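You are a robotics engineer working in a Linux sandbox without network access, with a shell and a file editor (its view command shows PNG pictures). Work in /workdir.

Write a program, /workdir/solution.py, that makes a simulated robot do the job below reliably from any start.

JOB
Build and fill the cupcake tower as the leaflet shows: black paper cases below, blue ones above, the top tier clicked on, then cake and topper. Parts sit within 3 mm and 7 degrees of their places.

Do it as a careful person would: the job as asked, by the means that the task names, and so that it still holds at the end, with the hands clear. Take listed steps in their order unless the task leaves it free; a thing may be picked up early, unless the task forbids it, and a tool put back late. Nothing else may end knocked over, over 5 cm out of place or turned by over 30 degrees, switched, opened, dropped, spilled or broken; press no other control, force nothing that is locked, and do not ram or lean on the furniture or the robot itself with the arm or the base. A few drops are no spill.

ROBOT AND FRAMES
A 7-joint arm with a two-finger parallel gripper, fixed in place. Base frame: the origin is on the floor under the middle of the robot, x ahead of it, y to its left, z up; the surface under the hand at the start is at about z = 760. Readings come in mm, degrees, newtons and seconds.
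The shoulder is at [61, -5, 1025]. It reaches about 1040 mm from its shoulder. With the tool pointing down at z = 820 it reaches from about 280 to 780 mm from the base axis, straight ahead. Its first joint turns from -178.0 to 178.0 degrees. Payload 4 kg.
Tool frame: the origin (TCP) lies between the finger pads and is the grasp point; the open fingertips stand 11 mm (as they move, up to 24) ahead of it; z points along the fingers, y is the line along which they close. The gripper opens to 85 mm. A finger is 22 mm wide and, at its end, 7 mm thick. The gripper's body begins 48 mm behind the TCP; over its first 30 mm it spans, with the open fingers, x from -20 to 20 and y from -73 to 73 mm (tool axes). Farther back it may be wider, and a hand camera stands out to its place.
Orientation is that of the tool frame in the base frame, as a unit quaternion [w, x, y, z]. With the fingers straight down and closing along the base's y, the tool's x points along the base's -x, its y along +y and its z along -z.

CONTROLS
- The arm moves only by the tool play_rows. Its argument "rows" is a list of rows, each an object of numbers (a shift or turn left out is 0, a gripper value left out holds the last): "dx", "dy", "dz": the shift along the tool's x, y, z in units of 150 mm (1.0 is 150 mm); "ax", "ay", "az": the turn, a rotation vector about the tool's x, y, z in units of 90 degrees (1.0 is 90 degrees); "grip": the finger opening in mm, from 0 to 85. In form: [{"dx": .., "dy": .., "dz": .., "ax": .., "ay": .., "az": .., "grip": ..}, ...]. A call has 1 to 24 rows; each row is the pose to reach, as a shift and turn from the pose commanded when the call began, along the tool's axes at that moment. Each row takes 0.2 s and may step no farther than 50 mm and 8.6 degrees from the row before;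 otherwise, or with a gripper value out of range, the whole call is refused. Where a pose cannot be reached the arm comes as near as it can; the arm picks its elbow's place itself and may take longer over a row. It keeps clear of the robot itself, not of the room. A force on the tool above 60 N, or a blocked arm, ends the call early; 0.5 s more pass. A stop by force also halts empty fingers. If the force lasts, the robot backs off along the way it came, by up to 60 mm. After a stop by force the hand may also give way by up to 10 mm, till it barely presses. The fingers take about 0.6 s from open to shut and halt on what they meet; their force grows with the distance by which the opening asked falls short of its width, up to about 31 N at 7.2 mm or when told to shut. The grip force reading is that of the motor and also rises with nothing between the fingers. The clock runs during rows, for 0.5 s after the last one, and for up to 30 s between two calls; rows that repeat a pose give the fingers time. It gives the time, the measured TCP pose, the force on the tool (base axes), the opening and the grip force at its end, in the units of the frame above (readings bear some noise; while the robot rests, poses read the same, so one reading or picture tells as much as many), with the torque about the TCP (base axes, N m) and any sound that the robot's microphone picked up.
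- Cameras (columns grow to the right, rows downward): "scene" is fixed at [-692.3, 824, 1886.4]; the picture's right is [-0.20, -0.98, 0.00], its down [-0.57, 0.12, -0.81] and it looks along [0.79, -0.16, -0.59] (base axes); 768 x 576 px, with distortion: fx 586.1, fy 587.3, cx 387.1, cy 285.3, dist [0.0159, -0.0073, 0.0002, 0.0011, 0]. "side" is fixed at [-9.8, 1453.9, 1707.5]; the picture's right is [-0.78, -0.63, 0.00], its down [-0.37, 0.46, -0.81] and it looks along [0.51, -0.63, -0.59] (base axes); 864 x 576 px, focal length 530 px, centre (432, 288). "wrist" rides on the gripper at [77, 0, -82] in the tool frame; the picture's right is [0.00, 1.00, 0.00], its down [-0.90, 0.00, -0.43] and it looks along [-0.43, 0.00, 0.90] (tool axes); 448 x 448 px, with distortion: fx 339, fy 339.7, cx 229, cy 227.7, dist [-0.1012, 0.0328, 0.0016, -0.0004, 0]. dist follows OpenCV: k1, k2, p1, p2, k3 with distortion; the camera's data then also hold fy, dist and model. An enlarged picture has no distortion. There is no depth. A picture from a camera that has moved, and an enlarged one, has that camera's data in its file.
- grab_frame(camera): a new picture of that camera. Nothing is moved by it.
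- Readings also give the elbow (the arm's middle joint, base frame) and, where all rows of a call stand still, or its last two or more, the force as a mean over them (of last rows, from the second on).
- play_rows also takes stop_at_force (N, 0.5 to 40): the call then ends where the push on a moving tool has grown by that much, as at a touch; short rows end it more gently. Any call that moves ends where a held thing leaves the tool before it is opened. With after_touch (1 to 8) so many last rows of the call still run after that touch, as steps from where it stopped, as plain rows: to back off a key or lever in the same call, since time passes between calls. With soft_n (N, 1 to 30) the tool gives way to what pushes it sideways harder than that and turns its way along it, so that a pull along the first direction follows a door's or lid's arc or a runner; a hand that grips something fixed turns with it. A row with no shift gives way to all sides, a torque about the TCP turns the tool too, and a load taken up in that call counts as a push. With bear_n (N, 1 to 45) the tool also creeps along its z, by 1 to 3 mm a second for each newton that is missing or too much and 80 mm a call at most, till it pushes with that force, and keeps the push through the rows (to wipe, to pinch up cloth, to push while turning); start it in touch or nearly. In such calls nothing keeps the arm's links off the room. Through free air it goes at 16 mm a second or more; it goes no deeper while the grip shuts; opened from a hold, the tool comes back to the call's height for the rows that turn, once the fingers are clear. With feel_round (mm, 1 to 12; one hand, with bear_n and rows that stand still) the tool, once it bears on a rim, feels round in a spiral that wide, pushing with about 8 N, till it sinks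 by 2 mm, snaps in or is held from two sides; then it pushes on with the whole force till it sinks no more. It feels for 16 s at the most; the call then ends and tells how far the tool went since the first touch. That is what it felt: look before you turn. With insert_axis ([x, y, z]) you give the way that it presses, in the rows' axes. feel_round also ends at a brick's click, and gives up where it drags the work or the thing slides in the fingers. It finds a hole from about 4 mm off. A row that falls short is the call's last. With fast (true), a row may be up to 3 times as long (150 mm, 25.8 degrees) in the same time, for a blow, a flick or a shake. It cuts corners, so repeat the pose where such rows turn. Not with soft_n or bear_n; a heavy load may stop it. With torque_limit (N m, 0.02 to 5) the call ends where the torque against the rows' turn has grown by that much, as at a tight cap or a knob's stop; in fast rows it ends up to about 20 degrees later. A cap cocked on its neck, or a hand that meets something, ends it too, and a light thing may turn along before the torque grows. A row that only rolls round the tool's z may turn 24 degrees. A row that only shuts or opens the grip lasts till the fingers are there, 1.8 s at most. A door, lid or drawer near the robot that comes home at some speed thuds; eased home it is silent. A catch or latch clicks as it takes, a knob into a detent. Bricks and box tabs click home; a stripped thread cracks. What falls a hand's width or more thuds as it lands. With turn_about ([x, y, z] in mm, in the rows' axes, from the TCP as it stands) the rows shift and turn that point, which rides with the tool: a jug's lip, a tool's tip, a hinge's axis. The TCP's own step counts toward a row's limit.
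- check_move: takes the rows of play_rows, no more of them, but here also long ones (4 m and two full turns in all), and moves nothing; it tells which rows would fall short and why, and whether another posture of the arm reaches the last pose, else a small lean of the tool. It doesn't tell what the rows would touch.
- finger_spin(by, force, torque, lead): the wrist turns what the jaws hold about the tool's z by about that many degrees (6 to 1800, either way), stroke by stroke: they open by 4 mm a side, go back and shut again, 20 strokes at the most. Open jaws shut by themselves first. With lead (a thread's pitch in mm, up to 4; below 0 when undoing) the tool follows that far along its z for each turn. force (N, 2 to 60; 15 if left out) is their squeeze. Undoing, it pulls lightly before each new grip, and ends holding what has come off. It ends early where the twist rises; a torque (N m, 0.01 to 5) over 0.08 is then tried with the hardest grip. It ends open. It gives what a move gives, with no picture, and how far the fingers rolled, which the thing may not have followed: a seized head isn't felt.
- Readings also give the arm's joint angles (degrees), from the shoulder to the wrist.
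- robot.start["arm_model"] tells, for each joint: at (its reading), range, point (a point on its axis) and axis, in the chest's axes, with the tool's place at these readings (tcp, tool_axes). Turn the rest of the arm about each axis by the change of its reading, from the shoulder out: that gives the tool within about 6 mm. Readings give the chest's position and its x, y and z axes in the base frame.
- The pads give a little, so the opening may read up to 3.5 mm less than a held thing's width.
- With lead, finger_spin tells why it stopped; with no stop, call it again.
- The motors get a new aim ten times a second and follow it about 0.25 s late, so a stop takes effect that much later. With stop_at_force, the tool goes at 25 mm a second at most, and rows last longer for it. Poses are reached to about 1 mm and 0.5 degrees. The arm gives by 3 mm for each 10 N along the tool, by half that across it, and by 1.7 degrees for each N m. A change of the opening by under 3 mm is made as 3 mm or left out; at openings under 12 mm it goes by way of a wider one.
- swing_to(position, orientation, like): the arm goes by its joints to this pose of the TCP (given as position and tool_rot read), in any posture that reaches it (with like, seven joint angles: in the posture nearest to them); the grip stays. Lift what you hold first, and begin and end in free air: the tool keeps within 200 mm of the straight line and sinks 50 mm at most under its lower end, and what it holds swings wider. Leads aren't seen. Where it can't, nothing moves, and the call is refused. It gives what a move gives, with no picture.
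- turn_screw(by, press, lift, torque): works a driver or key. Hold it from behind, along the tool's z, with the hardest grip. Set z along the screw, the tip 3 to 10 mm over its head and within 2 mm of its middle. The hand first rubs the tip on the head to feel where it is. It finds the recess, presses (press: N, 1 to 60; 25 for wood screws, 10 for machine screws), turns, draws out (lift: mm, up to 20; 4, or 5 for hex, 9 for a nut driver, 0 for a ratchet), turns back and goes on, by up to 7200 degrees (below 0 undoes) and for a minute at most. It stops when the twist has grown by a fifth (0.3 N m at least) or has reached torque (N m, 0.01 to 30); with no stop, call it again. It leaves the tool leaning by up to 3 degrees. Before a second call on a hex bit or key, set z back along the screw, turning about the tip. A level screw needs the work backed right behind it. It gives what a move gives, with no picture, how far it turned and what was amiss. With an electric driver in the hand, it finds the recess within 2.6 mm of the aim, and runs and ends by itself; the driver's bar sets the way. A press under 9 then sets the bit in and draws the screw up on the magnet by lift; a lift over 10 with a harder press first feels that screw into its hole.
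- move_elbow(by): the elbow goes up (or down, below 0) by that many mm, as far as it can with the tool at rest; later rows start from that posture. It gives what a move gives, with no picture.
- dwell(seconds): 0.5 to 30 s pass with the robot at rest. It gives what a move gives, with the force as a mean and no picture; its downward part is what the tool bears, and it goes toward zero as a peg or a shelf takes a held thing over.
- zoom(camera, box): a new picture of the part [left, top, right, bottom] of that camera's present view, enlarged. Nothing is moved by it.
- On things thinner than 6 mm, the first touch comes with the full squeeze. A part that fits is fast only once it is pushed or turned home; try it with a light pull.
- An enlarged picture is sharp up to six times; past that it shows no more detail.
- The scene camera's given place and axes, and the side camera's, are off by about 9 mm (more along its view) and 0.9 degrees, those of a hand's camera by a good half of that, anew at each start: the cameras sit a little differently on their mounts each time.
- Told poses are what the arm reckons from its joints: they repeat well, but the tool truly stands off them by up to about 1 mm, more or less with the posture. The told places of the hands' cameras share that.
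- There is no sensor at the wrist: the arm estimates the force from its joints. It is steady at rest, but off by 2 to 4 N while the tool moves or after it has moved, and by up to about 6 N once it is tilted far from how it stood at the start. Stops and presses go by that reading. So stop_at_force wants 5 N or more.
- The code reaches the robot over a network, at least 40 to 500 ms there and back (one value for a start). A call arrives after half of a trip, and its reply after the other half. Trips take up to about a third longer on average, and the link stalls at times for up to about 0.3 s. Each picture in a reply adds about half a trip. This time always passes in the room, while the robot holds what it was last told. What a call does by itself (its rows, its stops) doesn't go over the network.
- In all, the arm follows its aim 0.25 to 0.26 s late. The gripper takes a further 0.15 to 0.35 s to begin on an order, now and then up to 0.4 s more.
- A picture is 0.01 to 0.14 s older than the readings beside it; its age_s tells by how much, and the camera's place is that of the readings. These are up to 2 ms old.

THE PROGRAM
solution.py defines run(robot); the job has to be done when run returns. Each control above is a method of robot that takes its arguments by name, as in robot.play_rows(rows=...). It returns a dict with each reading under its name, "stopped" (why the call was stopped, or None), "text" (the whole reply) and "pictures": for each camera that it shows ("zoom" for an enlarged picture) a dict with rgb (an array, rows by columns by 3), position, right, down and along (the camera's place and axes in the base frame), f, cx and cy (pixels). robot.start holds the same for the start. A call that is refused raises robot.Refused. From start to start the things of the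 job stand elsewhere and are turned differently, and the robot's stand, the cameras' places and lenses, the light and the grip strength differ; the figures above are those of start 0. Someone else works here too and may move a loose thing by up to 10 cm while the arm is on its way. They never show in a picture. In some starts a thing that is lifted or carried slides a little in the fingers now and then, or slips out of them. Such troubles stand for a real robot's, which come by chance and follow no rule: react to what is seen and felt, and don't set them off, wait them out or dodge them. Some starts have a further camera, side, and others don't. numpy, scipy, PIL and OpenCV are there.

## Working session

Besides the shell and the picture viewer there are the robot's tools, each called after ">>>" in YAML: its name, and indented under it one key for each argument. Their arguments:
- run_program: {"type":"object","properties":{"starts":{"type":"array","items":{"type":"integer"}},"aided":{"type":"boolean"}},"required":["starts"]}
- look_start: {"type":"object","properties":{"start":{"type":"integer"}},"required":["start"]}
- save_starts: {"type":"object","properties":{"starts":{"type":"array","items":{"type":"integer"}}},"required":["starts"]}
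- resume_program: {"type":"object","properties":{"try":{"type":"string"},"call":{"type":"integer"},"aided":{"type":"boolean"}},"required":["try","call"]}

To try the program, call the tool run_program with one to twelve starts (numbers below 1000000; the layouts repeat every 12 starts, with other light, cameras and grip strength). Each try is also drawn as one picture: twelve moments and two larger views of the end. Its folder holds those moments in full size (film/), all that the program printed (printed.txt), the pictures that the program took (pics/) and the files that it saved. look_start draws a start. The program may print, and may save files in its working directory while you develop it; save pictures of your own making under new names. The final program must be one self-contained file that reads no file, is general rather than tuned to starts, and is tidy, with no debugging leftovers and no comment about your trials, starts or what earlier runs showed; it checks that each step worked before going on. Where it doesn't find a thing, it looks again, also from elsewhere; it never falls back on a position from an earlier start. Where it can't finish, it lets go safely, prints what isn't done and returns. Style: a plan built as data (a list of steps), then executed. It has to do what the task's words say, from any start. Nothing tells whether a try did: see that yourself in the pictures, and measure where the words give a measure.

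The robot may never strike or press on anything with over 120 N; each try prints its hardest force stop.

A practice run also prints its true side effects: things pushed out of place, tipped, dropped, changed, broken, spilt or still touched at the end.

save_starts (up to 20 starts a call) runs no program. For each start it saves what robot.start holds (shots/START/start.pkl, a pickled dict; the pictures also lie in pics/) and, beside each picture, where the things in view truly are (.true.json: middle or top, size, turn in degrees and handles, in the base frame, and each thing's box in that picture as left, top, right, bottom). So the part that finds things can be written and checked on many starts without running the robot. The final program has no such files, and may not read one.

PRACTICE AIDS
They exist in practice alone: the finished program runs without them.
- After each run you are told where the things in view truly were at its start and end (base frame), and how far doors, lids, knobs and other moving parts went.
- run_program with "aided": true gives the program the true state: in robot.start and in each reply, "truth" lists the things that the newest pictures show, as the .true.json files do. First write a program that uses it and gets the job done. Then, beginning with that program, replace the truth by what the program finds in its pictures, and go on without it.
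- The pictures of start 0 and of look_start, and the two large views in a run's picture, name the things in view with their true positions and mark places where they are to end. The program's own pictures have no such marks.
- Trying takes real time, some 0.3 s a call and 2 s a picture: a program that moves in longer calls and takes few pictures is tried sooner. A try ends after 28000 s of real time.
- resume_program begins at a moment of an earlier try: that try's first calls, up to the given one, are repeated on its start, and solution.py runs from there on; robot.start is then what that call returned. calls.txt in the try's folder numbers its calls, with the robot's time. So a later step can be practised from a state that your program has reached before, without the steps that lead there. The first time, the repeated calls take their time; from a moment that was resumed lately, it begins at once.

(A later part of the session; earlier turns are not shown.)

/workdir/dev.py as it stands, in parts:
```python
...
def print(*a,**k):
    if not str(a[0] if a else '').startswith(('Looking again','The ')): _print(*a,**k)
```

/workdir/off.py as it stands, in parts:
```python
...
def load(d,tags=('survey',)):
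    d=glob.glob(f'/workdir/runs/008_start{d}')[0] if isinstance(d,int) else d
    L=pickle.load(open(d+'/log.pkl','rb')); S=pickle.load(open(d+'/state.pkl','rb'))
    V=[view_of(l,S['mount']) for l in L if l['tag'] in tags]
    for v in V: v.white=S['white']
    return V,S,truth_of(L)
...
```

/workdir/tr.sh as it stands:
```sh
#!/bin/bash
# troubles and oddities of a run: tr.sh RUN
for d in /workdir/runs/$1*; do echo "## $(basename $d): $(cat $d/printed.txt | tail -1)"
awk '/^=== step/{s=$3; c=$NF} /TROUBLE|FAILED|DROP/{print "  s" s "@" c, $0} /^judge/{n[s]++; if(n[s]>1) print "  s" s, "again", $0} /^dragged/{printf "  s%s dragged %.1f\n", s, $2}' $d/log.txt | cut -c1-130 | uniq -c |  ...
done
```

>>> run_program:
  starts: [300,488,519,494,422,424,402,458,401,474,491,513]
  aided: true

```text
start 300: the program ran to its end; ended at 1007 s after 472 calls; force stops 0; side effects: none; picture: runs/056_start300/film.png
truly, at the start (base frame, mm): bottom tier middle [424.0, 473.0, 784.0], turned -43.0 degrees; mini chocolate cupcake middle [163.0, 811.0, 793.0], turned -79.0 degrees; mini chocolate cupcake middle [272.0, 705.0, 793.0], turned -42.0 degrees; mini chocolate cupcake middle [119.0, 661.0, 793.0], turned -17.0 degrees; mini chocolate cupcake middle [297.0, 603.0, 793.0], turned 36.0 degrees; mini chocolate cupcake middle [26.0, 704.0, 793.0], turned 47.0 degrees; mini chocolate cupcake middle [166.0, 596.0, 793.0], turned -34.0 degrees; mini vanilla cupcake middle [217.0, 758.0, 793.0], turned -67.0 degrees; mini vanilla cupcake middle [110.0, 756.0, 793.0], turned -30.0 degrees; mini vanilla cupcake middle [219.0, 650.0, 793.0], turned -63.0 degrees; mini vanilla cupcake middle [196.0, 523.0, 793.0], turned 65.0 degrees; red banded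 pillar middle [537.0, 206.0, 806.0], turned 37.0 degrees; blue banded pillar middle [409.0, 278.0, 795.0], turned 32.0 degrees; middle tier middle [605.0, 307.0, 787.0], turned -46.0 degrees; little iced cake middle [583.0, 139.0, 791.0], turned 9.0 degrees; life ring topper middle [654.0, 94.0, 804.0], turned -46.0 degrees
truly, at the end (base frame, mm): bottom tier middle [424.0, 473.0, 784.0], turned -43.0 degrees; mini chocolate cupcake middle [408.0, 399.0, 807.0], turned -42.0 degrees; mini chocolate cupcake middle [351.0, 451.0, 807.0], turned -44.0 degrees; mini chocolate cupcake middle [479.0, 422.0, 807.0], turned -42.0 degrees; mini chocolate cupcake middle [496.0, 496.0, 807.0], turned -44.0 degrees; mini chocolate cupcake middle [368.0, 523.0, 807.0], turned -42.0 degrees; mini chocolate cupcake middle [440.0, 548.0, 807.0], turned -45.0 degrees; mini vanilla cupcake middle [476.0, 475.0, 887.0], turned -44.0 degrees; mini vanilla cupcake middle [427.0, 422.0, 887.0], turned -43.0 degrees; mini vanilla cupcake middle [373.0, 471.0, 887.0], turned -43.0 degrees; mini vanilla cupcake middle [422.0, 525.0, 887.0], turned -43.0 degrees; red banded pillar middle [424.0, 473.0, 833.0], turned 137.0 degrees; blue banded pillar middle [425.0, 473.0, 917.0], turned 136.0 degrees; middle tier middle [424.0, 473.0, 876.0], turned -43.0 degrees; little iced cake middle [425.0, 472.0, 986.0], turned 10.0 degrees; life ring topper middle [423.0, 471.0, 1023.0], turned -43.0 degrees
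DONE

start 488: the program ran to its end; ended at 1009 s after 467 calls; force stops 0; side effects: none; picture: runs/056_start488/film.png
truly, at the start (base frame, mm): bottom tier middle [444.0, 476.0, 784.0], turned -47.0 degrees; mini chocolate cupcake middle [192.0, 785.0, 793.0], turned -80.0 degrees; mini chocolate cupcake middle [300.0, 678.0, 793.0], turned -43.0 degrees; mini chocolate cupcake middle [184.0, 667.0, 793.0], turned -110.0 degrees; mini chocolate cupcake middle [298.0, 557.0, 793.0], turned 45.0 degrees; mini chocolate cupcake middle [65.0, 687.0, 793.0], turned 47.0 degrees; mini chocolate cupcake middle [140.0, 564.0, 793.0], turned -72.0 degrees; mini vanilla cupcake middle [246.0, 731.0, 793.0], turned -68.0 degrees; mini vanilla cupcake middle [138.0, 731.0, 793.0], turned -31.0 degrees; mini vanilla cupcake middle [246.0, 624.0, 793.0], turned -64.0 degrees; mini vanilla cupcake middle [246.0, 516.0, 793.0], turned -27.0 degrees; red banded pillar middle [566.0, 144.0, 806.0], turned -87.0 degrees; blue banded pillar middle [757.0, 61.0, 776.0], turned -134.0 degrees; middle tier middle [599.0, 295.0, 787.0], turned -45.0 degrees; little iced cake middle [648.0, 155.0, 791.0], turned 134.0 degrees; life ring topper middle [650.0, 83.0, 804.0], turned -45.0 degrees
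truly, at the end (base frame, mm): bottom tier middle [444.0, 476.0, 784.0], turned -47.0 degrees; mini chocolate cupcake middle [422.0, 403.0, 807.0], turned -47.0 degrees; mini chocolate cupcake middle [370.0, 460.0, 807.0], turned -48.0 degrees; mini chocolate cupcake middle [393.0, 533.0, 807.0], turned -48.0 degrees; mini chocolate cupcake middle [496.0, 421.0, 807.0], turned -48.0 degrees; mini chocolate cupcake middle [519.0, 492.0, 807.0], turned -49.0 degrees; mini chocolate cupcake middle [467.0, 549.0, 807.0], turned -47.0 degrees; mini vanilla cupcake middle [495.0, 474.0, 887.0], turned -49.0 degrees; mini vanilla cupcake middle [443.0, 425.0, 887.0], turned -49.0 degrees; mini vanilla cupcake middle [393.0, 478.0, 887.0], turned -48.0 degrees; mini vanilla cupcake middle [447.0, 528.0, 887.0], turned -47.0 degrees; red banded pillar middle [445.0, 476.0, 833.0], turned -48.0 degrees; blue banded pillar middle [445.0, 476.0, 917.0], turned -135.0 degrees; middle tier middle [445.0, 476.0, 876.0], turned -47.0 degrees; little iced cake middle [445.0, 476.0, 986.0], turned 131.0 degrees; life ring topper middle [443.0, 476.0, 1023.0], turned -47.0 degrees
DONE

start 519: the program ran to its end; ended at 7 s after 8 calls; force stops 0; side effects: none; picture: runs/056_start519/film.png
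truly, at the start (base frame, mm): bottom tier middle [366.0, 477.0, 784.0], turned -44.0 degrees; mini chocolate cupcake middle [100.0, 807.0, 793.0], turned -84.0 degrees; mini chocolate cupcake middle [198.0, 692.0, 793.0], turned -47.0 degrees; mini chocolate cupcake middle [28.0, 654.0, 793.0], turned 17.0 degrees; mini chocolate cupcake middle [190.0, 585.0, 793.0], turned -43.0 degrees; mini chocolate cupcake middle [-53.0, 787.0, 781.0], turned -138.0 degrees; mini chocolate cupcake middle [83.0, 593.0, 793.0], turned -39.0 degrees; mini vanilla cupcake middle [149.0, 749.0, 793.0], turned -72.0 degrees; mini vanilla cupcake middle [70.0, 727.0, 793.0], turned -153.0 degrees; mini vanilla cupcake middle [141.0, 642.0, 793.0], turned -68.0 degrees; mini vanilla cupcake middle [157.0, 508.0, 793.0], turned -52.0 degrees; red banded pillar middle [406.0, 250.0, 806.0], turned 46.0 degrees; blue banded pillar middle [448.0, 222.0, 804.0], turned -45.0 degrees; middle tier middle [521.0, 323.0, 787.0], turned -45.0 degrees; little iced cake middle [475.0, 132.0, 788.0], turned 95.0 degrees; life ring topper middle [573.0, 111.0, 804.0], turned -45.0 degrees
truly, at the end (base frame, mm): bottom tier middle [366.0, 477.0, 784.0], turned -44.0 degrees; mini chocolate cupcake middle [100.0, 807.0, 793.0], turned -84.0 degrees; mini chocolate cupcake middle [198.0, 692.0, 793.0], turned -47.0 degrees; mini chocolate cupcake middle [28.0, 654.0, 793.0], turned 17.0 degrees; mini chocolate cupcake middle [190.0, 585.0, 793.0], turned -43.0 degrees; mini chocolate cupcake middle [-53.0, 787.0, 781.0], turned -138.0 degrees; mini chocolate cupcake middle [83.0, 593.0, 793.0], turned -39.0 degrees; mini vanilla cupcake middle [149.0, 749.0, 793.0], turned -72.0 degrees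; mini vanilla cupcake middle [70.0, 727.0, 793.0], turned -153.0 degrees; mini vanilla cupcake middle [141.0, 642.0, 793.0], turned -68.0 degrees; mini vanilla cupcake middle [157.0, 508.0, 793.0], turned -52.0 degrees; red banded pillar middle [406.0, 250.0, 806.0], turned 46.0 degrees; blue banded pillar middle [448.0, 222.0, 804.0], turned -45.0 degrees; middle tier middle [521.0, 323.0, 787.0], turned -45.0 degrees; little iced cake middle [475.0, 132.0, 788.0], turned 95.0 degrees; life ring topper middle [573.0, 111.0, 804.0], turned -45.0 degrees
FAILED 0 the arm was stopped on its way: stopped in row 1: the arm was blocked (arm near the robot's body); the commanded pose is now the measured one

start 494: the program ran to its end; ended at 1028 s after 502 calls; force stops 0; side effects: none; picture: runs/056_start494/film.png
truly, at the start (base frame, mm): bottom tier middle [492.0, 411.0, 784.0], turned -43.0 degrees; mini chocolate cupcake middle [177.0, 581.0, 793.0], turned -140.0 degrees; mini chocolate cupcake middle [329.0, 623.0, 793.0], turned 144.0 degrees; mini chocolate cupcake middle [228.0, 642.0, 793.0], turned -76.0 degrees; mini chocolate cupcake middle [369.0, 539.0, 793.0], turned 13.0 degrees; mini chocolate cupcake middle [76.0, 629.0, 793.0], turned 81.0 degrees; mini chocolate cupcake middle [228.0, 535.0, 793.0], turned -35.0 degrees; mini vanilla cupcake middle [281.0, 696.0, 793.0], turned -68.0 degrees; mini vanilla cupcake middle [146.0, 788.0, 781.0], turned 88.0 degrees; mini vanilla cupcake middle [124.0, 701.0, 793.0], turned -157.0 degrees; mini vanilla cupcake middle [323.0, 470.0, 793.0], turned -29.0 degrees; red banded pillar middle [541.0, 192.0, 806.0], turned 51.0 degrees; blue banded pillar middle [605.0,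 122.0, 804.0], turned -48.0 degrees; middle tier middle [685.0, 220.0, 787.0], turned -48.0 degrees; little iced cake middle [695.0, 77.0, 791.0], turned -48.0 degrees; life ring topper middle [724.0, 5.0, 804.0], turned -48.0 degrees
truly, at the end (base frame, mm): bottom tier middle [492.0, 411.0, 784.0], turned -43.0 degrees; mini chocolate cupcake middle [419.0, 390.0, 807.0], turned -45.0 degrees; mini chocolate cupcake middle [548.0, 359.0, 807.0], turned -42.0 degrees; mini chocolate cupcake middle [475.0, 337.0, 807.0], turned -44.0 degrees; mini chocolate cupcake middle [436.0, 463.0, 807.0], turned -42.0 degrees; mini chocolate cupcake middle [566.0, 434.0, 807.0], turned -44.0 degrees; mini chocolate cupcake middle [509.0, 485.0, 807.0], turned -45.0 degrees; mini vanilla cupcake middle [494.0, 359.0, 887.0], turned -44.0 degrees; mini vanilla cupcake middle [545.0, 413.0, 887.0], turned -43.0 degrees; mini vanilla cupcake middle [441.0, 410.0, 887.0], turned -44.0 degrees; mini vanilla cupcake middle [491.0, 464.0, 887.0], turned -43.0 degrees; red banded pillar middle [493.0, 411.0, 833.0], turned 48.0 degrees; blue banded pillar middle [493.0, 411.0, 917.0], turned -133.0 degrees; middle tier middle [493.0, 411.0, 876.0], turned -44.0 degrees; little iced cake middle [492.0, 411.0, 986.0], turned -47.0 degrees; life ring topper middle [493.0, 410.0, 1023.0], turned -43.0 degrees
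DONE

start 422: the program ran to its end; ended at 1037 s after 515 calls; force stops 0; side effects: none; picture: runs/056_start422/film.png
truly, at the start (base frame, mm): bottom tier middle [492.0, 411.0, 784.0], turned -43.0 degrees; mini chocolate cupcake middle [177.0, 581.0, 793.0], turned -140.0 degrees; mini chocolate cupcake middle [329.0, 623.0, 793.0], turned 144.0 degrees; mini chocolate cupcake middle [227.0, 642.0, 793.0], turned -76.0 degrees; mini chocolate cupcake middle [369.0, 539.0, 793.0], turned 13.0 degrees; mini chocolate cupcake middle [75.0, 629.0, 793.0], turned 81.0 degrees; mini chocolate cupcake middle [227.0, 535.0, 793.0], turned -35.0 degrees; mini vanilla cupcake middle [281.0, 696.0, 793.0], turned -68.0 degrees; mini vanilla cupcake middle [146.0, 788.0, 781.0], turned 88.0 degrees; mini vanilla cupcake middle [123.0, 701.0, 793.0], turned -157.0 degrees; mini vanilla cupcake middle [323.0, 470.0, 793.0], turned -29.0 degrees; red banded pillar middle [541.0, 192.0, 806.0], turned 51.0 degrees; blue banded pillar middle [605.0, 123.0, 804.0], turned -48.0 degrees; middle tier middle [685.0, 220.0, 787.0], turned -48.0 degrees; little iced cake middle [695.0, 78.0, 791.0], turned -48.0 degrees; life ring topper middle [724.0, 5.0, 804.0], turned -48.0 degrees
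truly, at the end (base frame, mm): bottom tier middle [492.0, 411.0, 784.0], turned -43.0 degrees; mini chocolate cupcake middle [419.0, 390.0, 807.0], turned -44.0 degrees; mini chocolate cupcake middle [548.0, 360.0, 807.0], turned -42.0 degrees; mini chocolate cupcake middle [475.0, 338.0, 807.0], turned -43.0 degrees; mini chocolate cupcake middle [436.0, 463.0, 807.0], turned -41.0 degrees; mini chocolate cupcake middle [564.0, 433.0, 807.0], turned -44.0 degrees; mini chocolate cupcake middle [509.0, 486.0, 807.0], turned -45.0 degrees; mini vanilla cupcake middle [493.0, 361.0, 887.0], turned -46.0 degrees; mini vanilla cupcake middle [544.0, 413.0, 887.0], turned -44.0 degrees; mini vanilla cupcake middle [441.0, 411.0, 887.0], turned -43.0 degrees; mini vanilla cupcake middle [491.0, 463.0, 887.0], turned -44.0 degrees; red banded pillar middle [492.0, 411.0, 833.0], turned 137.0 degrees; blue banded pillar middle [492.0, 411.0, 917.0], turned -133.0 degrees; middle tier middle [492.0, 411.0, 876.0], turned -45.0 degrees; little iced cake middle [492.0, 412.0, 986.0], turned -46.0 degrees; life ring topper middle [491.0, 412.0, 1023.0], turned -43.0 degrees
DONE

start 424: the program ran to its end; ended at 1060 s after 488 calls; force stops 0; side effects: none; picture: runs/056_start424/film.png
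truly, at the start (base frame, mm): bottom tier middle [463.0, 449.0, 784.0], turned -46.0 degrees; mini chocolate cupcake middle [180.0, 664.0, 793.0], turned -127.0 degrees; mini chocolate cupcake middle [296.0, 666.0, 793.0], turned -44.0 degrees; mini chocolate cupcake middle [196.0, 526.0, 793.0], turned -66.0 degrees; mini chocolate cupcake middle [341.0, 593.0, 793.0], turned 49.0 degrees; mini chocolate cupcake middle [39.0, 670.0, 793.0], turned -10.0 degrees; mini chocolate cupcake middle [127.0, 620.0, 793.0], turned -139.0 degrees; mini vanilla cupcake middle [243.0, 721.0, 793.0], turned -69.0 degrees; mini vanilla cupcake middle [136.0, 723.0, 793.0], turned -32.0 degrees; mini vanilla cupcake middle [272.0, 563.0, 793.0], turned -15.0 degrees; mini vanilla cupcake middle [280.0, 438.0, 781.0], turned 38.0 degrees; red banded pillar middle [486.0, 231.0, 806.0], turned -179.0 degrees; blue banded pillar middle [542.0, 194.0, 804.0], turned -36.0 degrees; middle tier middle [631.0, 269.0, 787.0], turned -43.0 degrees; little iced cake middle [608.0, 87.0, 791.0], turned -23.0 degrees; life ring topper middle [691.0, 59.0, 804.0], turned -43.0 degrees
truly, at the end (base frame, mm): bottom tier middle [463.0, 449.0, 784.0], turned -46.0 degrees; mini chocolate cupcake middle [389.0, 431.0, 807.0], turned -46.0 degrees; mini chocolate cupcake middle [442.0, 376.0, 807.0], turned -46.0 degrees; mini chocolate cupcake middle [411.0, 504.0, 807.0], turned -47.0 degrees; mini chocolate cupcake middle [485.0, 522.0, 807.0], turned -46.0 degrees; mini chocolate cupcake middle [515.0, 394.0, 807.0], turned -44.0 degrees; mini chocolate cupcake middle [537.0, 467.0, 807.0], turned -47.0 degrees; mini vanilla cupcake middle [462.0, 399.0, 887.0], turned -46.0 degrees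; mini vanilla cupcake middle [413.0, 451.0, 887.0], turned -47.0 degrees; mini vanilla cupcake middle [464.0, 502.0, 889.0], turned -47.0 degrees; mini vanilla cupcake middle [516.0, 448.0, 887.0], turned -48.0 degrees; red banded pillar middle [463.0, 449.0, 833.0], turned -136.0 degrees; blue banded pillar middle [463.0, 449.0, 917.0], turned 44.0 degrees; middle tier middle [463.0, 449.0, 876.0], turned -46.0 degrees; little iced cake middle [464.0, 450.0, 986.0], turned -24.0 degrees; life ring topper middle [462.0, 449.0, 1023.0], turned -47.0 degrees
DONE

start 402: the program ran to its end; ended at 859 s after 405 calls; force stops 0; side effects: none; picture: runs/056_start402/film.png
truly, at the start (base frame, mm): bottom tier middle [347.0, 477.0, 784.0], turned -122.0 degrees; mini chocolate cupcake middle [80.0, 810.0, 793.0], turned -77.0 degrees; mini chocolate cupcake middle [192.0, 707.0, 793.0], turned -40.0 degrees; mini chocolate cupcake middle [85.0, 702.0, 793.0], turned -73.0 degrees; mini chocolate cupcake middle [215.0, 618.0, 793.0], turned 131.0 degrees; mini chocolate cupcake middle [-14.0, 675.0, 793.0], turned -11.0 degrees; mini chocolate cupcake middle [64.0, 567.0, 793.0], turned 70.0 degrees; mini vanilla cupcake middle [136.0, 759.0, 793.0], turned -65.0 degrees; mini vanilla cupcake middle [0.0, 780.0, 793.0], turned -161.0 degrees; mini vanilla cupcake middle [117.0, 624.0, 793.0], turned 32.0 degrees; mini vanilla cupcake middle [158.0, 544.0, 793.0], turned 53.0 degrees; red banded pillar middle [395.0, 253.0, 806.0], turned -46.0 degrees; blue banded pillar middle [430.0, 200.0, 804.0], turned 106.0 degrees; middle tier middle [516.0, 307.0, 787.0], turned -46.0 degrees; little iced cake middle [487.0, 161.0, 791.0],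 turned -136.0 degrees; life ring topper middle [563.0, 94.0, 804.0], turned -46.0 degrees
truly, at the end (base frame, mm): bottom tier middle [347.0, 477.0, 784.0], turned -122.0 degrees; mini chocolate cupcake middle [271.0, 480.0, 807.0], turned -122.0 degrees; mini chocolate cupcake middle [312.0, 545.0, 807.0], turned -123.0 degrees; mini chocolate cupcake middle [389.0, 542.0, 807.0], turned -122.0 degrees; mini chocolate cupcake middle [307.0, 413.0, 807.0], turned -123.0 degrees; mini chocolate cupcake middle [423.0, 475.0, 807.0], turned -122.0 degrees; mini chocolate cupcake middle [384.0, 411.0, 807.0], turned -123.0 degrees; mini vanilla cupcake middle [399.0, 489.0, 887.0], turned -123.0 degrees; mini vanilla cupcake middle [359.0, 428.0, 887.0], turned -122.0 degrees; mini vanilla cupcake middle [336.0, 528.0, 887.0], turned -121.0 degrees; mini vanilla cupcake middle [297.0, 466.0, 887.0], turned -123.0 degrees; red banded pillar middle [347.0, 477.0, 833.0], turned -30.0 degrees; blue banded pillar middle [348.0, 478.0, 917.0], turned 57.0 degrees; middle tier middle [347.0, 478.0, 876.0], turned -32.0 degrees; little iced cake middle [347.0, 478.0, 986.0], turned -137.0 degrees; life ring topper middle [346.0, 476.0, 1023.0], turned 58.0 degrees
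DONE

start 458: the program ran to its end; ended at 1234 s after 514 calls; force stops 0; side effects: none; picture: runs/056_start458/film.png
truly, at the start (base frame, mm): bottom tier middle [492.0, 411.0, 784.0], turned -43.0 degrees; mini chocolate cupcake middle [177.0, 581.0, 793.0], turned -140.0 degrees; mini chocolate cupcake middle [329.0, 623.0, 793.0], turned 144.0 degrees; mini chocolate cupcake middle [227.0, 642.0, 793.0], turned -76.0 degrees; mini chocolate cupcake middle [369.0, 539.0, 793.0], turned 13.0 degrees; mini chocolate cupcake middle [75.0, 629.0, 793.0], turned 81.0 degrees; mini chocolate cupcake middle [227.0, 535.0, 793.0], turned -35.0 degrees; mini vanilla cupcake middle [281.0, 696.0, 793.0], turned -68.0 degrees; mini vanilla cupcake middle [146.0, 788.0, 781.0], turned 88.0 degrees; mini vanilla cupcake middle [123.0, 701.0, 793.0], turned -157.0 degrees; mini vanilla cupcake middle [323.0, 470.0, 793.0], turned -29.0 degrees; red banded pillar middle [541.0, 192.0, 806.0], turned 51.0 degrees; blue banded pillar middle [605.0, 123.0, 804.0], turned -48.0 degrees; middle tier middle [685.0, 220.0, 787.0], turned -48.0 degrees; little iced cake middle [695.0, 78.0, 791.0], turned -48.0 degrees; life ring topper middle [724.0, 5.0, 804.0], turned -48.0 degrees
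truly, at the end (base frame, mm): bottom tier middle [492.0, 411.0, 784.0], turned -43.0 degrees; mini chocolate cupcake middle [419.0, 390.0, 807.0], turned -44.0 degrees; mini chocolate cupcake middle [547.0, 360.0, 807.0], turned -43.0 degrees; mini chocolate cupcake middle [475.0, 338.0, 807.0], turned -43.0 degrees; mini chocolate cupcake middle [436.0, 464.0, 807.0], turned -42.0 degrees; mini chocolate cupcake middle [565.0, 434.0, 807.0], turned -45.0 degrees; mini chocolate cupcake middle [509.0, 487.0, 807.0], turned -44.0 degrees; mini vanilla cupcake middle [495.0, 361.0, 887.0], turned -45.0 degrees; mini vanilla cupcake middle [544.0, 415.0, 887.0], turned -43.0 degrees; mini vanilla cupcake middle [441.0, 411.0, 887.0], turned -43.0 degrees; mini vanilla cupcake middle [489.0, 464.0, 887.0], turned -42.0 degrees; red banded pillar middle [492.0, 412.0, 833.0], turned 48.0 degrees; blue banded pillar middle [492.0, 412.0, 917.0], turned -130.0 degrees; middle tier middle [492.0, 412.0, 876.0], turned -42.0 degrees; little iced cake middle [492.0, 413.0, 986.0], turned -47.0 degrees; life ring topper middle [491.0, 411.0, 1023.0], turned -43.0 degrees
DONE

start 401: the program ran to its end; ended at 1002 s after 482 calls; force stops 0; side effects: none; picture: runs/056_start401/film.png
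truly, at the start (base frame, mm): bottom tier middle [388.0, 460.0, 784.0], turned -51.0 degrees; mini chocolate cupcake middle [-22.0, 694.0, 793.0], turned -89.0 degrees; mini chocolate cupcake middle [205.0, 669.0, 793.0], turned -44.0 degrees; mini chocolate cupcake middle [79.0, 642.0, 793.0], turned 56.0 degrees; mini chocolate cupcake middle [199.0, 551.0, 793.0], turned -178.0 degrees; mini chocolate cupcake middle [46.0, 729.0, 793.0], turned -61.0 degrees; mini chocolate cupcake middle [95.0, 564.0, 793.0], turned -36.0 degrees; mini vanilla cupcake middle [152.0, 724.0, 793.0], turned -69.0 degrees; mini vanilla cupcake middle [21.0, 599.0, 793.0], turned 67.0 degrees; mini vanilla cupcake middle [150.0, 616.0, 793.0], turned -65.0 degrees; mini vanilla cupcake middle [142.0, 498.0, 793.0], turned 70.0 degrees; red banded pillar middle [493.0, 157.0, 806.0], turned 129.0 degrees; blue banded pillar middle [627.0, 172.0, 804.0], turned -100.0 degrees; middle tier middle [553.0, 279.0, 787.0], turned -45.0 degrees; little iced cake middle [412.0, 227.0, 791.0], turned 49.0 degrees; life ring topper middle [605.0, 67.0, 804.0], turned -45.0 degrees
truly, at the end (base frame, mm): bottom tier middle [388.0, 460.0, 784.0], turned -51.0 degrees; mini chocolate cupcake middle [436.0, 402.0, 807.0], turned -52.0 degrees; mini chocolate cupcake middle [414.0, 532.0, 807.0], turned -51.0 degrees; mini chocolate cupcake middle [313.0, 449.0, 807.0], turned -51.0 degrees; mini chocolate cupcake middle [463.0, 473.0, 807.0], turned -49.0 degrees; mini chocolate cupcake middle [361.0, 389.0, 807.0], turned -50.0 degrees; mini chocolate cupcake middle [340.0, 520.0, 807.0], turned -50.0 degrees; mini vanilla cupcake middle [391.0, 513.0, 887.0], turned -51.0 degrees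; mini vanilla cupcake middle [384.0, 410.0, 887.0], turned -49.0 degrees; mini vanilla cupcake middle [439.0, 456.0, 887.0], turned -53.0 degrees; mini vanilla cupcake middle [337.0, 464.0, 887.0], turned -49.0 degrees; red banded pillar middle [388.0, 460.0, 833.0], turned -139.0 degrees; blue banded pillar middle [388.0, 461.0, 917.0], turned -52.0 degrees; middle tier middle [388.0, 460.0, 876.0], turned 41.0 degrees; little iced cake middle [388.0, 461.0, 986.0], turned 43.0 degrees; life ring topper middle [387.0, 462.0, 1023.0], turned -51.0 degrees
DONE

start 474: the program ran to its end; ended at 819 s after 406 calls; force stops 0; side effects: none; picture: runs/056_start474/film.png
truly, at the start (base frame, mm): bottom tier middle [347.0, 477.0, 784.0], turned -122.0 degrees; mini chocolate cupcake middle [80.0, 810.0, 793.0], turned -77.0 degrees; mini chocolate cupcake middle [192.0, 707.0, 793.0], turned -40.0 degrees; mini chocolate cupcake middle [85.0, 702.0, 793.0], turned -73.0 degrees; mini chocolate cupcake middle [215.0, 618.0, 793.0], turned 131.0 degrees; mini chocolate cupcake middle [-14.0, 675.0, 793.0], turned -11.0 degrees; mini chocolate cupcake middle [64.0, 567.0, 793.0], turned 70.0 degrees; mini vanilla cupcake middle [136.0, 758.0, 793.0], turned -65.0 degrees; mini vanilla cupcake middle [0.0, 780.0, 793.0], turned -161.0 degrees; mini vanilla cupcake middle [117.0, 624.0, 793.0], turned 32.0 degrees; mini vanilla cupcake middle [158.0, 544.0, 793.0], turned 53.0 degrees; red banded pillar middle [395.0, 253.0, 806.0], turned -46.0 degrees; blue banded pillar middle [430.0, 200.0, 804.0], turned 106.0 degrees; middle tier middle [516.0, 307.0, 787.0], turned -46.0 degrees; little iced cake middle [487.0, 161.0, 791.0],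 turned -136.0 degrees; life ring topper middle [563.0, 94.0, 804.0], turned -46.0 degrees
truly, at the end (base frame, mm): bottom tier middle [347.0, 477.0, 784.0], turned -122.0 degrees; mini chocolate cupcake middle [271.0, 479.0, 807.0], turned -122.0 degrees; mini chocolate cupcake middle [311.0, 545.0, 807.0], turned -122.0 degrees; mini chocolate cupcake middle [388.0, 542.0, 807.0], turned -122.0 degrees; mini chocolate cupcake middle [307.0, 413.0, 807.0], turned -121.0 degrees; mini chocolate cupcake middle [384.0, 411.0, 807.0], turned -121.0 degrees; mini chocolate cupcake middle [424.0, 475.0, 807.0], turned -122.0 degrees; mini vanilla cupcake middle [399.0, 490.0, 887.0], turned -122.0 degrees; mini vanilla cupcake middle [360.0, 427.0, 887.0], turned -122.0 degrees; mini vanilla cupcake middle [298.0, 466.0, 887.0], turned -121.0 degrees; mini vanilla cupcake middle [336.0, 528.0, 887.0], turned -124.0 degrees; red banded pillar middle [347.0, 477.0, 833.0], turned 58.0 degrees; blue banded pillar middle [348.0, 478.0, 917.0], turned 59.0 degrees; middle tier middle [348.0, 478.0, 876.0], turned -31.0 degrees; little iced cake middle [348.0, 478.0, 986.0], turned -137.0 degrees; life ring topper middle [350.0, 478.0, 1023.0], turned 59.0 degrees
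DONE

start 491: the program ran to its end; ended at 1081 s after 490 calls; force stops 0; side effects: none; picture: runs/056_start491/film.png
truly, at the start (base frame, mm): bottom tier middle [492.0, 429.0, 784.0], turned -43.0 degrees; mini chocolate cupcake middle [227.0, 750.0, 793.0], turned -80.0 degrees; mini chocolate cupcake middle [335.0, 642.0, 793.0], turned -43.0 degrees; mini chocolate cupcake middle [227.0, 642.0, 793.0], turned -76.0 degrees; mini chocolate cupcake middle [165.0, 565.0, 793.0], turned 39.0 degrees; mini chocolate cupcake middle [100.0, 603.0, 793.0], turned 114.0 degrees; mini chocolate cupcake middle [224.0, 479.0, 793.0], turned 30.0 degrees; mini vanilla cupcake middle [298.0, 448.0, 793.0], turned -50.0 degrees; mini vanilla cupcake middle [174.0, 696.0, 793.0], turned -31.0 degrees; mini vanilla cupcake middle [281.0, 588.0, 793.0], turned -64.0 degrees; mini vanilla cupcake middle [336.0, 519.0, 793.0], turned 171.0 degrees; red banded pillar middle [461.0, 260.0, 776.0], turned -132.0 degrees; blue banded pillar middle [577.0, 120.0, 804.0], turned 175.0 degrees; middle tier middle [652.0, 255.0, 787.0], turned -43.0 degrees; little iced cake middle [676.0, 114.0, 791.0], turned -43.0 degrees; life ring topper middle [712.0, 45.0, 804.0], turned -43.0 degrees
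truly, at the end (base frame, mm): bottom tier middle [492.0, 429.0, 784.0], turned -43.0 degrees; mini chocolate cupcake middle [475.0, 355.0, 807.0], turned -42.0 degrees; mini chocolate cupcake middle [419.0, 406.0, 807.0], turned -44.0 degrees; mini chocolate cupcake middle [509.0, 503.0, 807.0], turned -43.0 degrees; mini chocolate cupcake middle [436.0, 481.0, 807.0], turned -44.0 degrees; mini chocolate cupcake middle [565.0, 453.0, 807.0], turned -43.0 degrees; mini chocolate cupcake middle [547.0, 378.0, 807.0], turned -41.0 degrees; mini vanilla cupcake middle [492.0, 480.0, 887.0], turned -43.0 degrees; mini vanilla cupcake middle [545.0, 430.0, 887.0], turned -44.0 degrees; mini vanilla cupcake middle [493.0, 378.0, 887.0], turned -44.0 degrees; mini vanilla cupcake middle [441.0, 429.0, 887.0], turned -43.0 degrees; red banded pillar middle [492.0, 429.0, 833.0], turned -134.0 degrees; blue banded pillar middle [493.0, 429.0, 917.0], turned -138.0 degrees; middle tier middle [492.0, 429.0, 876.0], turned -44.0 degrees; little iced cake middle [493.0, 428.0, 986.0], turned -40.0 degrees; life ring topper middle [493.0, 427.0, 1023.0], turned -43.0 degrees
DONE

start 513: the program ran to its end; ended at 852 s after 418 calls; force stops 0; side effects: none; picture: runs/056_start513/film.png
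truly, at the start (base frame, mm): bottom tier middle [446.0, 415.0, 784.0], turned -45.0 degrees; mini chocolate cupcake middle [122.0, 746.0, 793.0], turned -79.0 degrees; mini chocolate cupcake middle [232.0, 640.0, 793.0], turned -42.0 degrees; mini chocolate cupcake middle [80.0, 581.0, 793.0], turned -17.0 degrees; mini chocolate cupcake middle [301.0, 548.0, 793.0], turned 37.0 degrees; mini chocolate cupcake middle [17.0, 636.0, 793.0], turned -71.0 degrees; mini chocolate cupcake middle [127.0, 531.0, 793.0], turned -34.0 degrees; mini vanilla cupcake middle [127.0, 638.0, 793.0], turned -171.0 degrees; mini vanilla cupcake middle [43.0, 703.0, 793.0], turned -129.0 degrees; mini vanilla cupcake middle [179.0, 586.0, 793.0], turned -63.0 degrees; mini vanilla cupcake middle [228.0, 406.0, 781.0], turned -175.0 degrees; red banded pillar middle [460.0, 162.0, 806.0], turned 102.0 degrees; blue banded pillar middle [533.0, 130.0, 804.0], turned -42.0 degrees; middle tier middle [601.0, 235.0, 787.0], turned -42.0 degrees; little iced cake middle [595.0, 64.0, 791.0], turned 171.0 degrees; life ring topper middle [663.0, 26.0, 804.0], turned -42.0 degrees
truly, at the end (base frame, mm): bottom tier middle [446.0, 415.0, 784.0], turned -45.0 degrees; mini chocolate cupcake middle [426.0, 342.0, 807.0], turned -44.0 degrees; mini chocolate cupcake middle [466.0, 489.0, 807.0], turned -45.0 degrees; mini chocolate cupcake middle [500.0, 362.0, 807.0], turned -44.0 degrees; mini chocolate cupcake middle [520.0, 435.0, 807.0], turned -46.0 degrees; mini chocolate cupcake middle [393.0, 470.0, 807.0], turned -44.0 degrees; mini chocolate cupcake middle [373.0, 395.0, 807.0], turned -45.0 degrees; mini vanilla cupcake middle [448.0, 467.0, 887.0], turned -46.0 degrees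; mini vanilla cupcake middle [446.0, 364.0, 887.0], turned -45.0 degrees; mini vanilla cupcake middle [396.0, 416.0, 887.0], turned -45.0 degrees; mini vanilla cupcake middle [499.0, 414.0, 887.0], turned -45.0 degrees; red banded pillar middle [447.0, 415.0, 833.0], turned 134.0 degrees; blue banded pillar middle [447.0, 416.0, 917.0], turned -136.0 degrees; middle tier middle [447.0, 415.0, 876.0], turned -46.0 degrees; little iced cake middle [447.0, 416.0, 986.0], turned 170.0 degrees; life ring topper middle [446.0, 415.0, 1023.0], turned -45.0 degrees
DONE
```

```bash
cd /workdir; ./tr.sh 056 | grep -v dragged | cut -c1-110; head -8 runs/056_start519/log.txt | cut -c1-330; cat > o78.py <<'EOF'
import pickle,glob,numpy as np
R={}
for d in glob.glob('shots/*'):
    s=pickle.load(open(d+'/start.pkl','rb')); R[int(d[6:])]=(np.array(s['joint angles']),np.array(s['position']),np.array(s['elbow']),np.array(s['chest position']),s['tool_rot'])
J=np.array([r[0] for r in R.values()])
print(np.percentile(J,[0,2,10,50,90,98,100],axis=0).round())
print('pos',np.percentile([r[1] for r in R.values()],[0,50,100],axis=0).round(),'chest',np.percentile([r[3] for r in R.values()],[0,50,100],axis=0).round())
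for n,(j,p,e,c,q) in sorted(R.items()):
    toward=np.degrees(np.arctan2(p[1],p[0]-61))
    if abs(j[2])>60 or abs((j[0]-toward+180)%360-180)>50 or j[5]<20 or e[2]<1250 or j[1]<0 or abs(j[4])>60: print(n,j.round(),p.round(),e.round(),c[2],np.round(q,2))
s=pickle.load(open('shots/519/start.pkl','rb')); print(s['arm_model']['range'])
EOF
python3 o78.py
```

```text
## 056_start300: DONE
s10 again judge [ 0.7 -0.4  1.3] turn 2.3
s11@293 TROUBLE the cupcake in a blue case is no longer where it was
## 056_start401: DONE
s8@199 TROUBLE the middle tier has slipped
## 056_start402: DONE
## 056_start422: DONE
s13@305 TROUBLE the cupcake in a blue case can't be reached
## 056_start424: DONE
s10@242 TROUBLE the cupcake in a blue case has slipped
s10 again judge [0.6 0.1 2.8] turn 5.8
## 056_start458: DONE
s13@327 TROUBLE the cupcake in a blue case can't be brought to its place
## 056_start474: DONE
## 056_start488: DONE
s5@129 TROUBLE the cupcake in a black case is no longer where it was
## 056_start491: DONE
s5@145 TROUBLE the cupcake in a black case has slipped
## 056_start494: DONE
## 056_start513: DONE
## 056_start519: FAILED 0 the arm was stopped on its way: stopped in row 1: the arm was blocked (arm near the 
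4   s0@0 TROUBLE the arm was stopped on its way: stopped in row 1: the arm was blocked (arm near the robot's b
s0@0 FAILED the arm was stopped on its way: stopped in row 1: the arm was blocked (arm near the robot's body);
=== step 0 bottom tier call 0
  #1 pic 0 cal [0, 0, 768, 576]
  #2 play 10   1.8 [2.9, 376.3, 1058.6] j [97, 10, -2, 93, 0, 77, 81] F [3.4, 1.1, -0.6] o 85.2 0.0 stopped in row 1: the arm was blocked (arm near the robot's body); the commanded pose is now the measured one ["out of reach, approached as far as the arm can: row 1 (row 1: the arm would meet the robot's body; short by 17.0 mm an
TROUBLE the arm was stopped on its way: stopped in row 1: the arm was blocked (arm near the robot's body); the commanded pose is now the measured one
  #3 pic 1 cal [0, 0, 768, 576]
  #4 play 9   3.5 [3.0, 376.4, 1058.7] j [97, 10, -2, 93, 0, 77, 81] F [3.4, 1.1, -0.7] o 85.2 0.1 stopped in row 1: the arm was blocked (arm near the robot's body); the commanded pose is now the measured one ["out of reach, approached as far as the arm can: row 1 (row 1: the arm would meet the robot's body; short by 20.0 mm and
TROUBLE the arm was stopped on its way: stopped in row 1: the arm was blocked (arm near the robot's body); the commanded pose is now the measured one
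  #5 pic 2 cal [0, 0, 768, 576]
[[ -50.  -46.  -96.   69.  -18.   70. -165.]
 [ -43.  -41.  -88.   70.   -7.   71. -140.]
 [ -28.    7.  -64.   78.   -0.   74.   82.]
 [  55.   18.   -2.   84.    1.   82.  125.]
 [  93.   27.    3.   91.   27.   89.  143.]
 [ 124.   35.   79.   95.   43.   97.  148.]
 [ 126.   47.   86.   97.   47.  104.  153.]]
pos [[-101. -306. 1009.]
 [ 311.  322. 1064.]
 [ 541.  476. 1118.]] chest [[  -0.   -0. 1024.]
 [   0.    0. 1025.]
 [   0.    0. 1025.]]
2 [-38.  47. -81.  78.  47.  91. 143.] [ 541.   -3. 1017.] [ 293. -197. 1314.] 1024.8 [0. 0. 1. 0.]
10 [-41.  33. -68.  85.  31.  82. 153.] [ 498.   -9. 1031.] [ 223. -156. 1380.] 1024.7 [ 0. -0.  1.  0.]
70 [124. -42.  78.  82.  42. 104. 142.] [ 459.  -32. 1115.] [ 221. -223. 1344.] 1024.9 [0. 0. 1. 0.]
404 [-32.  24. -66.  88.  22.  82. 145.] [ 451.   88. 1062.] [ 199.  -96. 1410.] 1024.9 [0. 0. 1. 0.]
410 [-23.  24. -64.  85.  21.  85. 138.] [ 437.  142. 1077.] [ 208.  -71. 1413.] 1024.8 [-0.  0.  1.  0.]
416 [-50.  31. -89.  90.  31.  90. 141.] [ 427.   32. 1083.] [ 186. -169. 1389.] 1024.9 [ 0.  0.  1. -0.]
422 [-34.  24. -64.  88.  22.  82. 149.] [ 455.   65. 1060.] [ 192. -101. 1412.] 1024.8 [-0. -0.  1.  0.]
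441 [-44.  33. -86.  80.  34.  97. 143.] [ 459.   27. 1111.] [ 214. -165. 1380.] 1024.7 [0. 0. 1. 0.]
445 [-24.  24. -62.  90.  22.  79. 139.] [ 440.  131. 1045.] [ 210.  -75. 1411.] 1024.8 [ 0. -0.  1.  0.]
446 [-23.  25. -61.  86.  22.  82. 141.] [ 452.  125. 1060.] [ 213.  -74. 1410.] 1024.8 [0. 0. 1. 0.]
449 [-40.  34. -88.  80.  34.  96. 138.] [ 456.   56. 1106.] [ 230. -158. 1376.] 1024.9 [ 0.  0.  1. -0.]
464 [-26.  31. -63.  79.  28.  86. 144.] [ 499.   87. 1059.] [ 247. -101. 1388.] 1025.1 [0. 0. 1. 0.]
467 [-32.  30. -65.  86.  27.  81. 147.] [ 486.   57. 1038.] [ 229. -118. 1392.] 1024.8 [ 0.  0.  1. -0.]
468 [-28.  23. -67.  78.  21.  92. 144.] [ 446.  109. 1117.] [ 198.  -83. 1414.] 1024.8 [-0. -0.  1.  0.]
469 [-40.  34. -87.  80.  34.  97. 138.] [ 456.   57. 1111.] [ 227. -154. 1379.] 1024.8 [ 0. -0.  1.  0.]
472 [-29.  32. -66.  87.  29.  80. 142.] [ 485.   84. 1024.] [ 246. -114. 1385.] 1024.8 [0. 0. 1. 0.]
476 [-35.  24. -64.  89.  22.  80. 149.] [ 456.   59. 1051.] [ 192. -104. 1411.] 1024.9 [0. 0. 1. 0.]
480 [-25.  24. -61.  93.  21.  76. 141.] [ 438.  121. 1031.] [ 205.  -78. 1412.] 1024.8 [0. 0. 1. 0.]
482 [-24.  24. -63.  89.  22.  80. 140.] [ 441.  128. 1047.] [ 210.  -77. 1411.] 1024.9 [-0. -0.  1.  0.]
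494 [126. -41.  79.  83.  41. 102. 140.] [ 460.  -12. 1108.] [ 228. -213. 1347.] 1024.8 [0. 0. 1. 0.]
503 [-41.  35. -88.  81.  35.  96. 138.] [ 457.   53. 1103.] [ 230. -161. 1374.] 1024.8 [0. 0. 1. 0.]
512 [-28.  23. -67.  78.  21.  92. 144.] [ 448.  104. 1118.] [ 197.  -85. 1414.] 1024.6 [0. 0. 1. 0.]
514 [126. -41.  79.  83.  41. 103. 141.] [ 460.  -14. 1112.] [ 226. -212. 1348.] 1024.8 [0. 0. 1. 0.]
523 [123. -43.  79.  87.  43. 100. 140.] [ 459.  -30. 1085.] [ 223. -231. 1337.] 1024.6 [ 0.  0.  1. -0.]
537 [-20.  23. -63.  84.  20.  86. 137.] [ 433.  156. 1083.] [ 207.  -62. 1414.] 1024.8 [ 0. -0.  1.  0.]
538 [-43.  39. -92.  85.  39.  95. 134.] [ 458.   41. 1079.] [ 243. -186. 1355.] 1025.0 [0. 0. 1. 0.]
542 [-44.  34. -87.  80.  34.  96. 142.] [ 459.   28. 1107.] [ 217. -169. 1377.] 1024.9 [0. 0. 1. 0.]
543 [-26.  21. -61.  94.  19.  76. 142.] [ 427.  119. 1033.] [ 190.  -73. 1418.] 1024.7 [0. 0. 1. 0.]
549 [-40.  34. -87.  80.  34.  96. 138.] [ 457.   59. 1107.] [ 230. -157. 1376.] 1024.8 [0. 0. 1. 0.]
551 [-24.  25. -61.  93.  23.  75. 139.] [ 442.  124. 1020.] [ 216.  -79. 1407.] 1024.8 [ 0.  0.  1. -0.]
571 [124. -43.  86.  97.  43.  88. 138.] [ 459.  -17. 1020.] [ 228. -229. 1336.] 1024.7 [0. 0. 1. 0.]
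572 [-32.  24. -65.  88.  22.  82. 146.] [ 453.   81. 1058.] [ 198.  -98. 1410.] 1024.7 [0. 0. 1. 0.]
574 [124. -43.  85.  96.  43.  89. 138.] [ 460.  -16. 1024.] [ 227. -228. 1337.] 1025.0 [0. 0. 1. 0.]
1202 [-30.  26. -72.  80.  24.  92. 141.] [ 448.  106. 1109.] [ 207.  -96. 1407.] 1024.8 [0. 0. 1. 0.]
1207 [118. -46.  78.  92.  46.  97. 143.] [ 455.  -70. 1054.] [ 209. -262. 1319.] 1024.7 [0. 0. 1. 0.]
1209 [-31.  25. -65.  90.  23.  80. 144.] [ 451.   90. 1048.] [ 203.  -96. 1409.] 1024.8 [0. 0. 1. 0.]
1210 [-32.  25. -65.  89.  23.  81. 145.] [ 451.   87. 1051.] [ 201.  -97. 1409.] 1024.9 [-0.  0.  1.  0.]
1219 [-48.  45. -96.  89.  44.  95. 134.] [ 460.    5. 1052.] [ 246. -224. 1329.] 1024.9 [0. 0. 1. 0.]
[[-175.0, 175.0], [-126.0, 126.0], [-175.0, 175.0], [2.0, 145.0], [-175.0, 175.0], [-117.0, 117.0], [-175.0, 175.0]]
```

```bash
cd /workdir && grep -E '^judge|^=== step|^short' runs/056_start424/log.txt | sed -n '/step 10/,/step 14/p' | cut -c1-90; python3 - <<'EOF'
import pickle
L=pickle.load(open('/workdir/runs/056_start424/log.pkl','rb')); last=None
for i,e in enumerate(L):
    for t in e['truth'] or []:
        if 'vanilla' in t['name'] and abs(t['centre'][0]-464)<6 and abs(t['centre'][1]-502)<6:
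            s=(t['centre'],t['tilt'],t['yaw'])
            if s!=last: print(i,e['tag'],e['n'],s)
            last=s
EOF
```

```text
=== step 10 cupcake in a blue case call 242
short -1.0288813824990939
judge [-0.7 -1.2  2.8] turn 5.9
short -0.17098270026872342
judge [0.6 0.1 2.8] turn 5.8
=== step 11 cupcake in a blue case call 326
short -1.0341746864763763
judge [ 2.  -1.1  0.3] turn 2.6
=== step 12 cupcake in a blue case call 346
short -0.4144757460654773
judge [-0.8  0.7  0.8] turn 1.0
=== step 13 cupcake in a blue case call 366
short -0.5367546877968152
short -0.45455292614394693
judge [ 0.4 -1.1  0.6] turn 1.4
=== step 14 top tier call 411
80 load 293 ([465.0, 501.0, 916.0], 1, -46.0)
81 base 294 ([465.0, 502.0, 917.0], 0, -46.0)
82 after 299 ([464.0, 500.0, 889.0], 9, -47.0)
87 load 315 ([465.0, 501.0, 916.0], 1, -47.0)
88 load 317 ([464.0, 500.0, 915.0], 5, -49.0)
90 after 323 ([465.0, 501.0, 889.0], 9, -47.0)
95 after 343 ([464.0, 502.0, 889.0], 9, -47.0)
100 after 363 ([464.0, 502.0, 889.0], 9, -46.0)
109 after 408 ([464.0, 502.0, 889.0], 9, -47.0)
```

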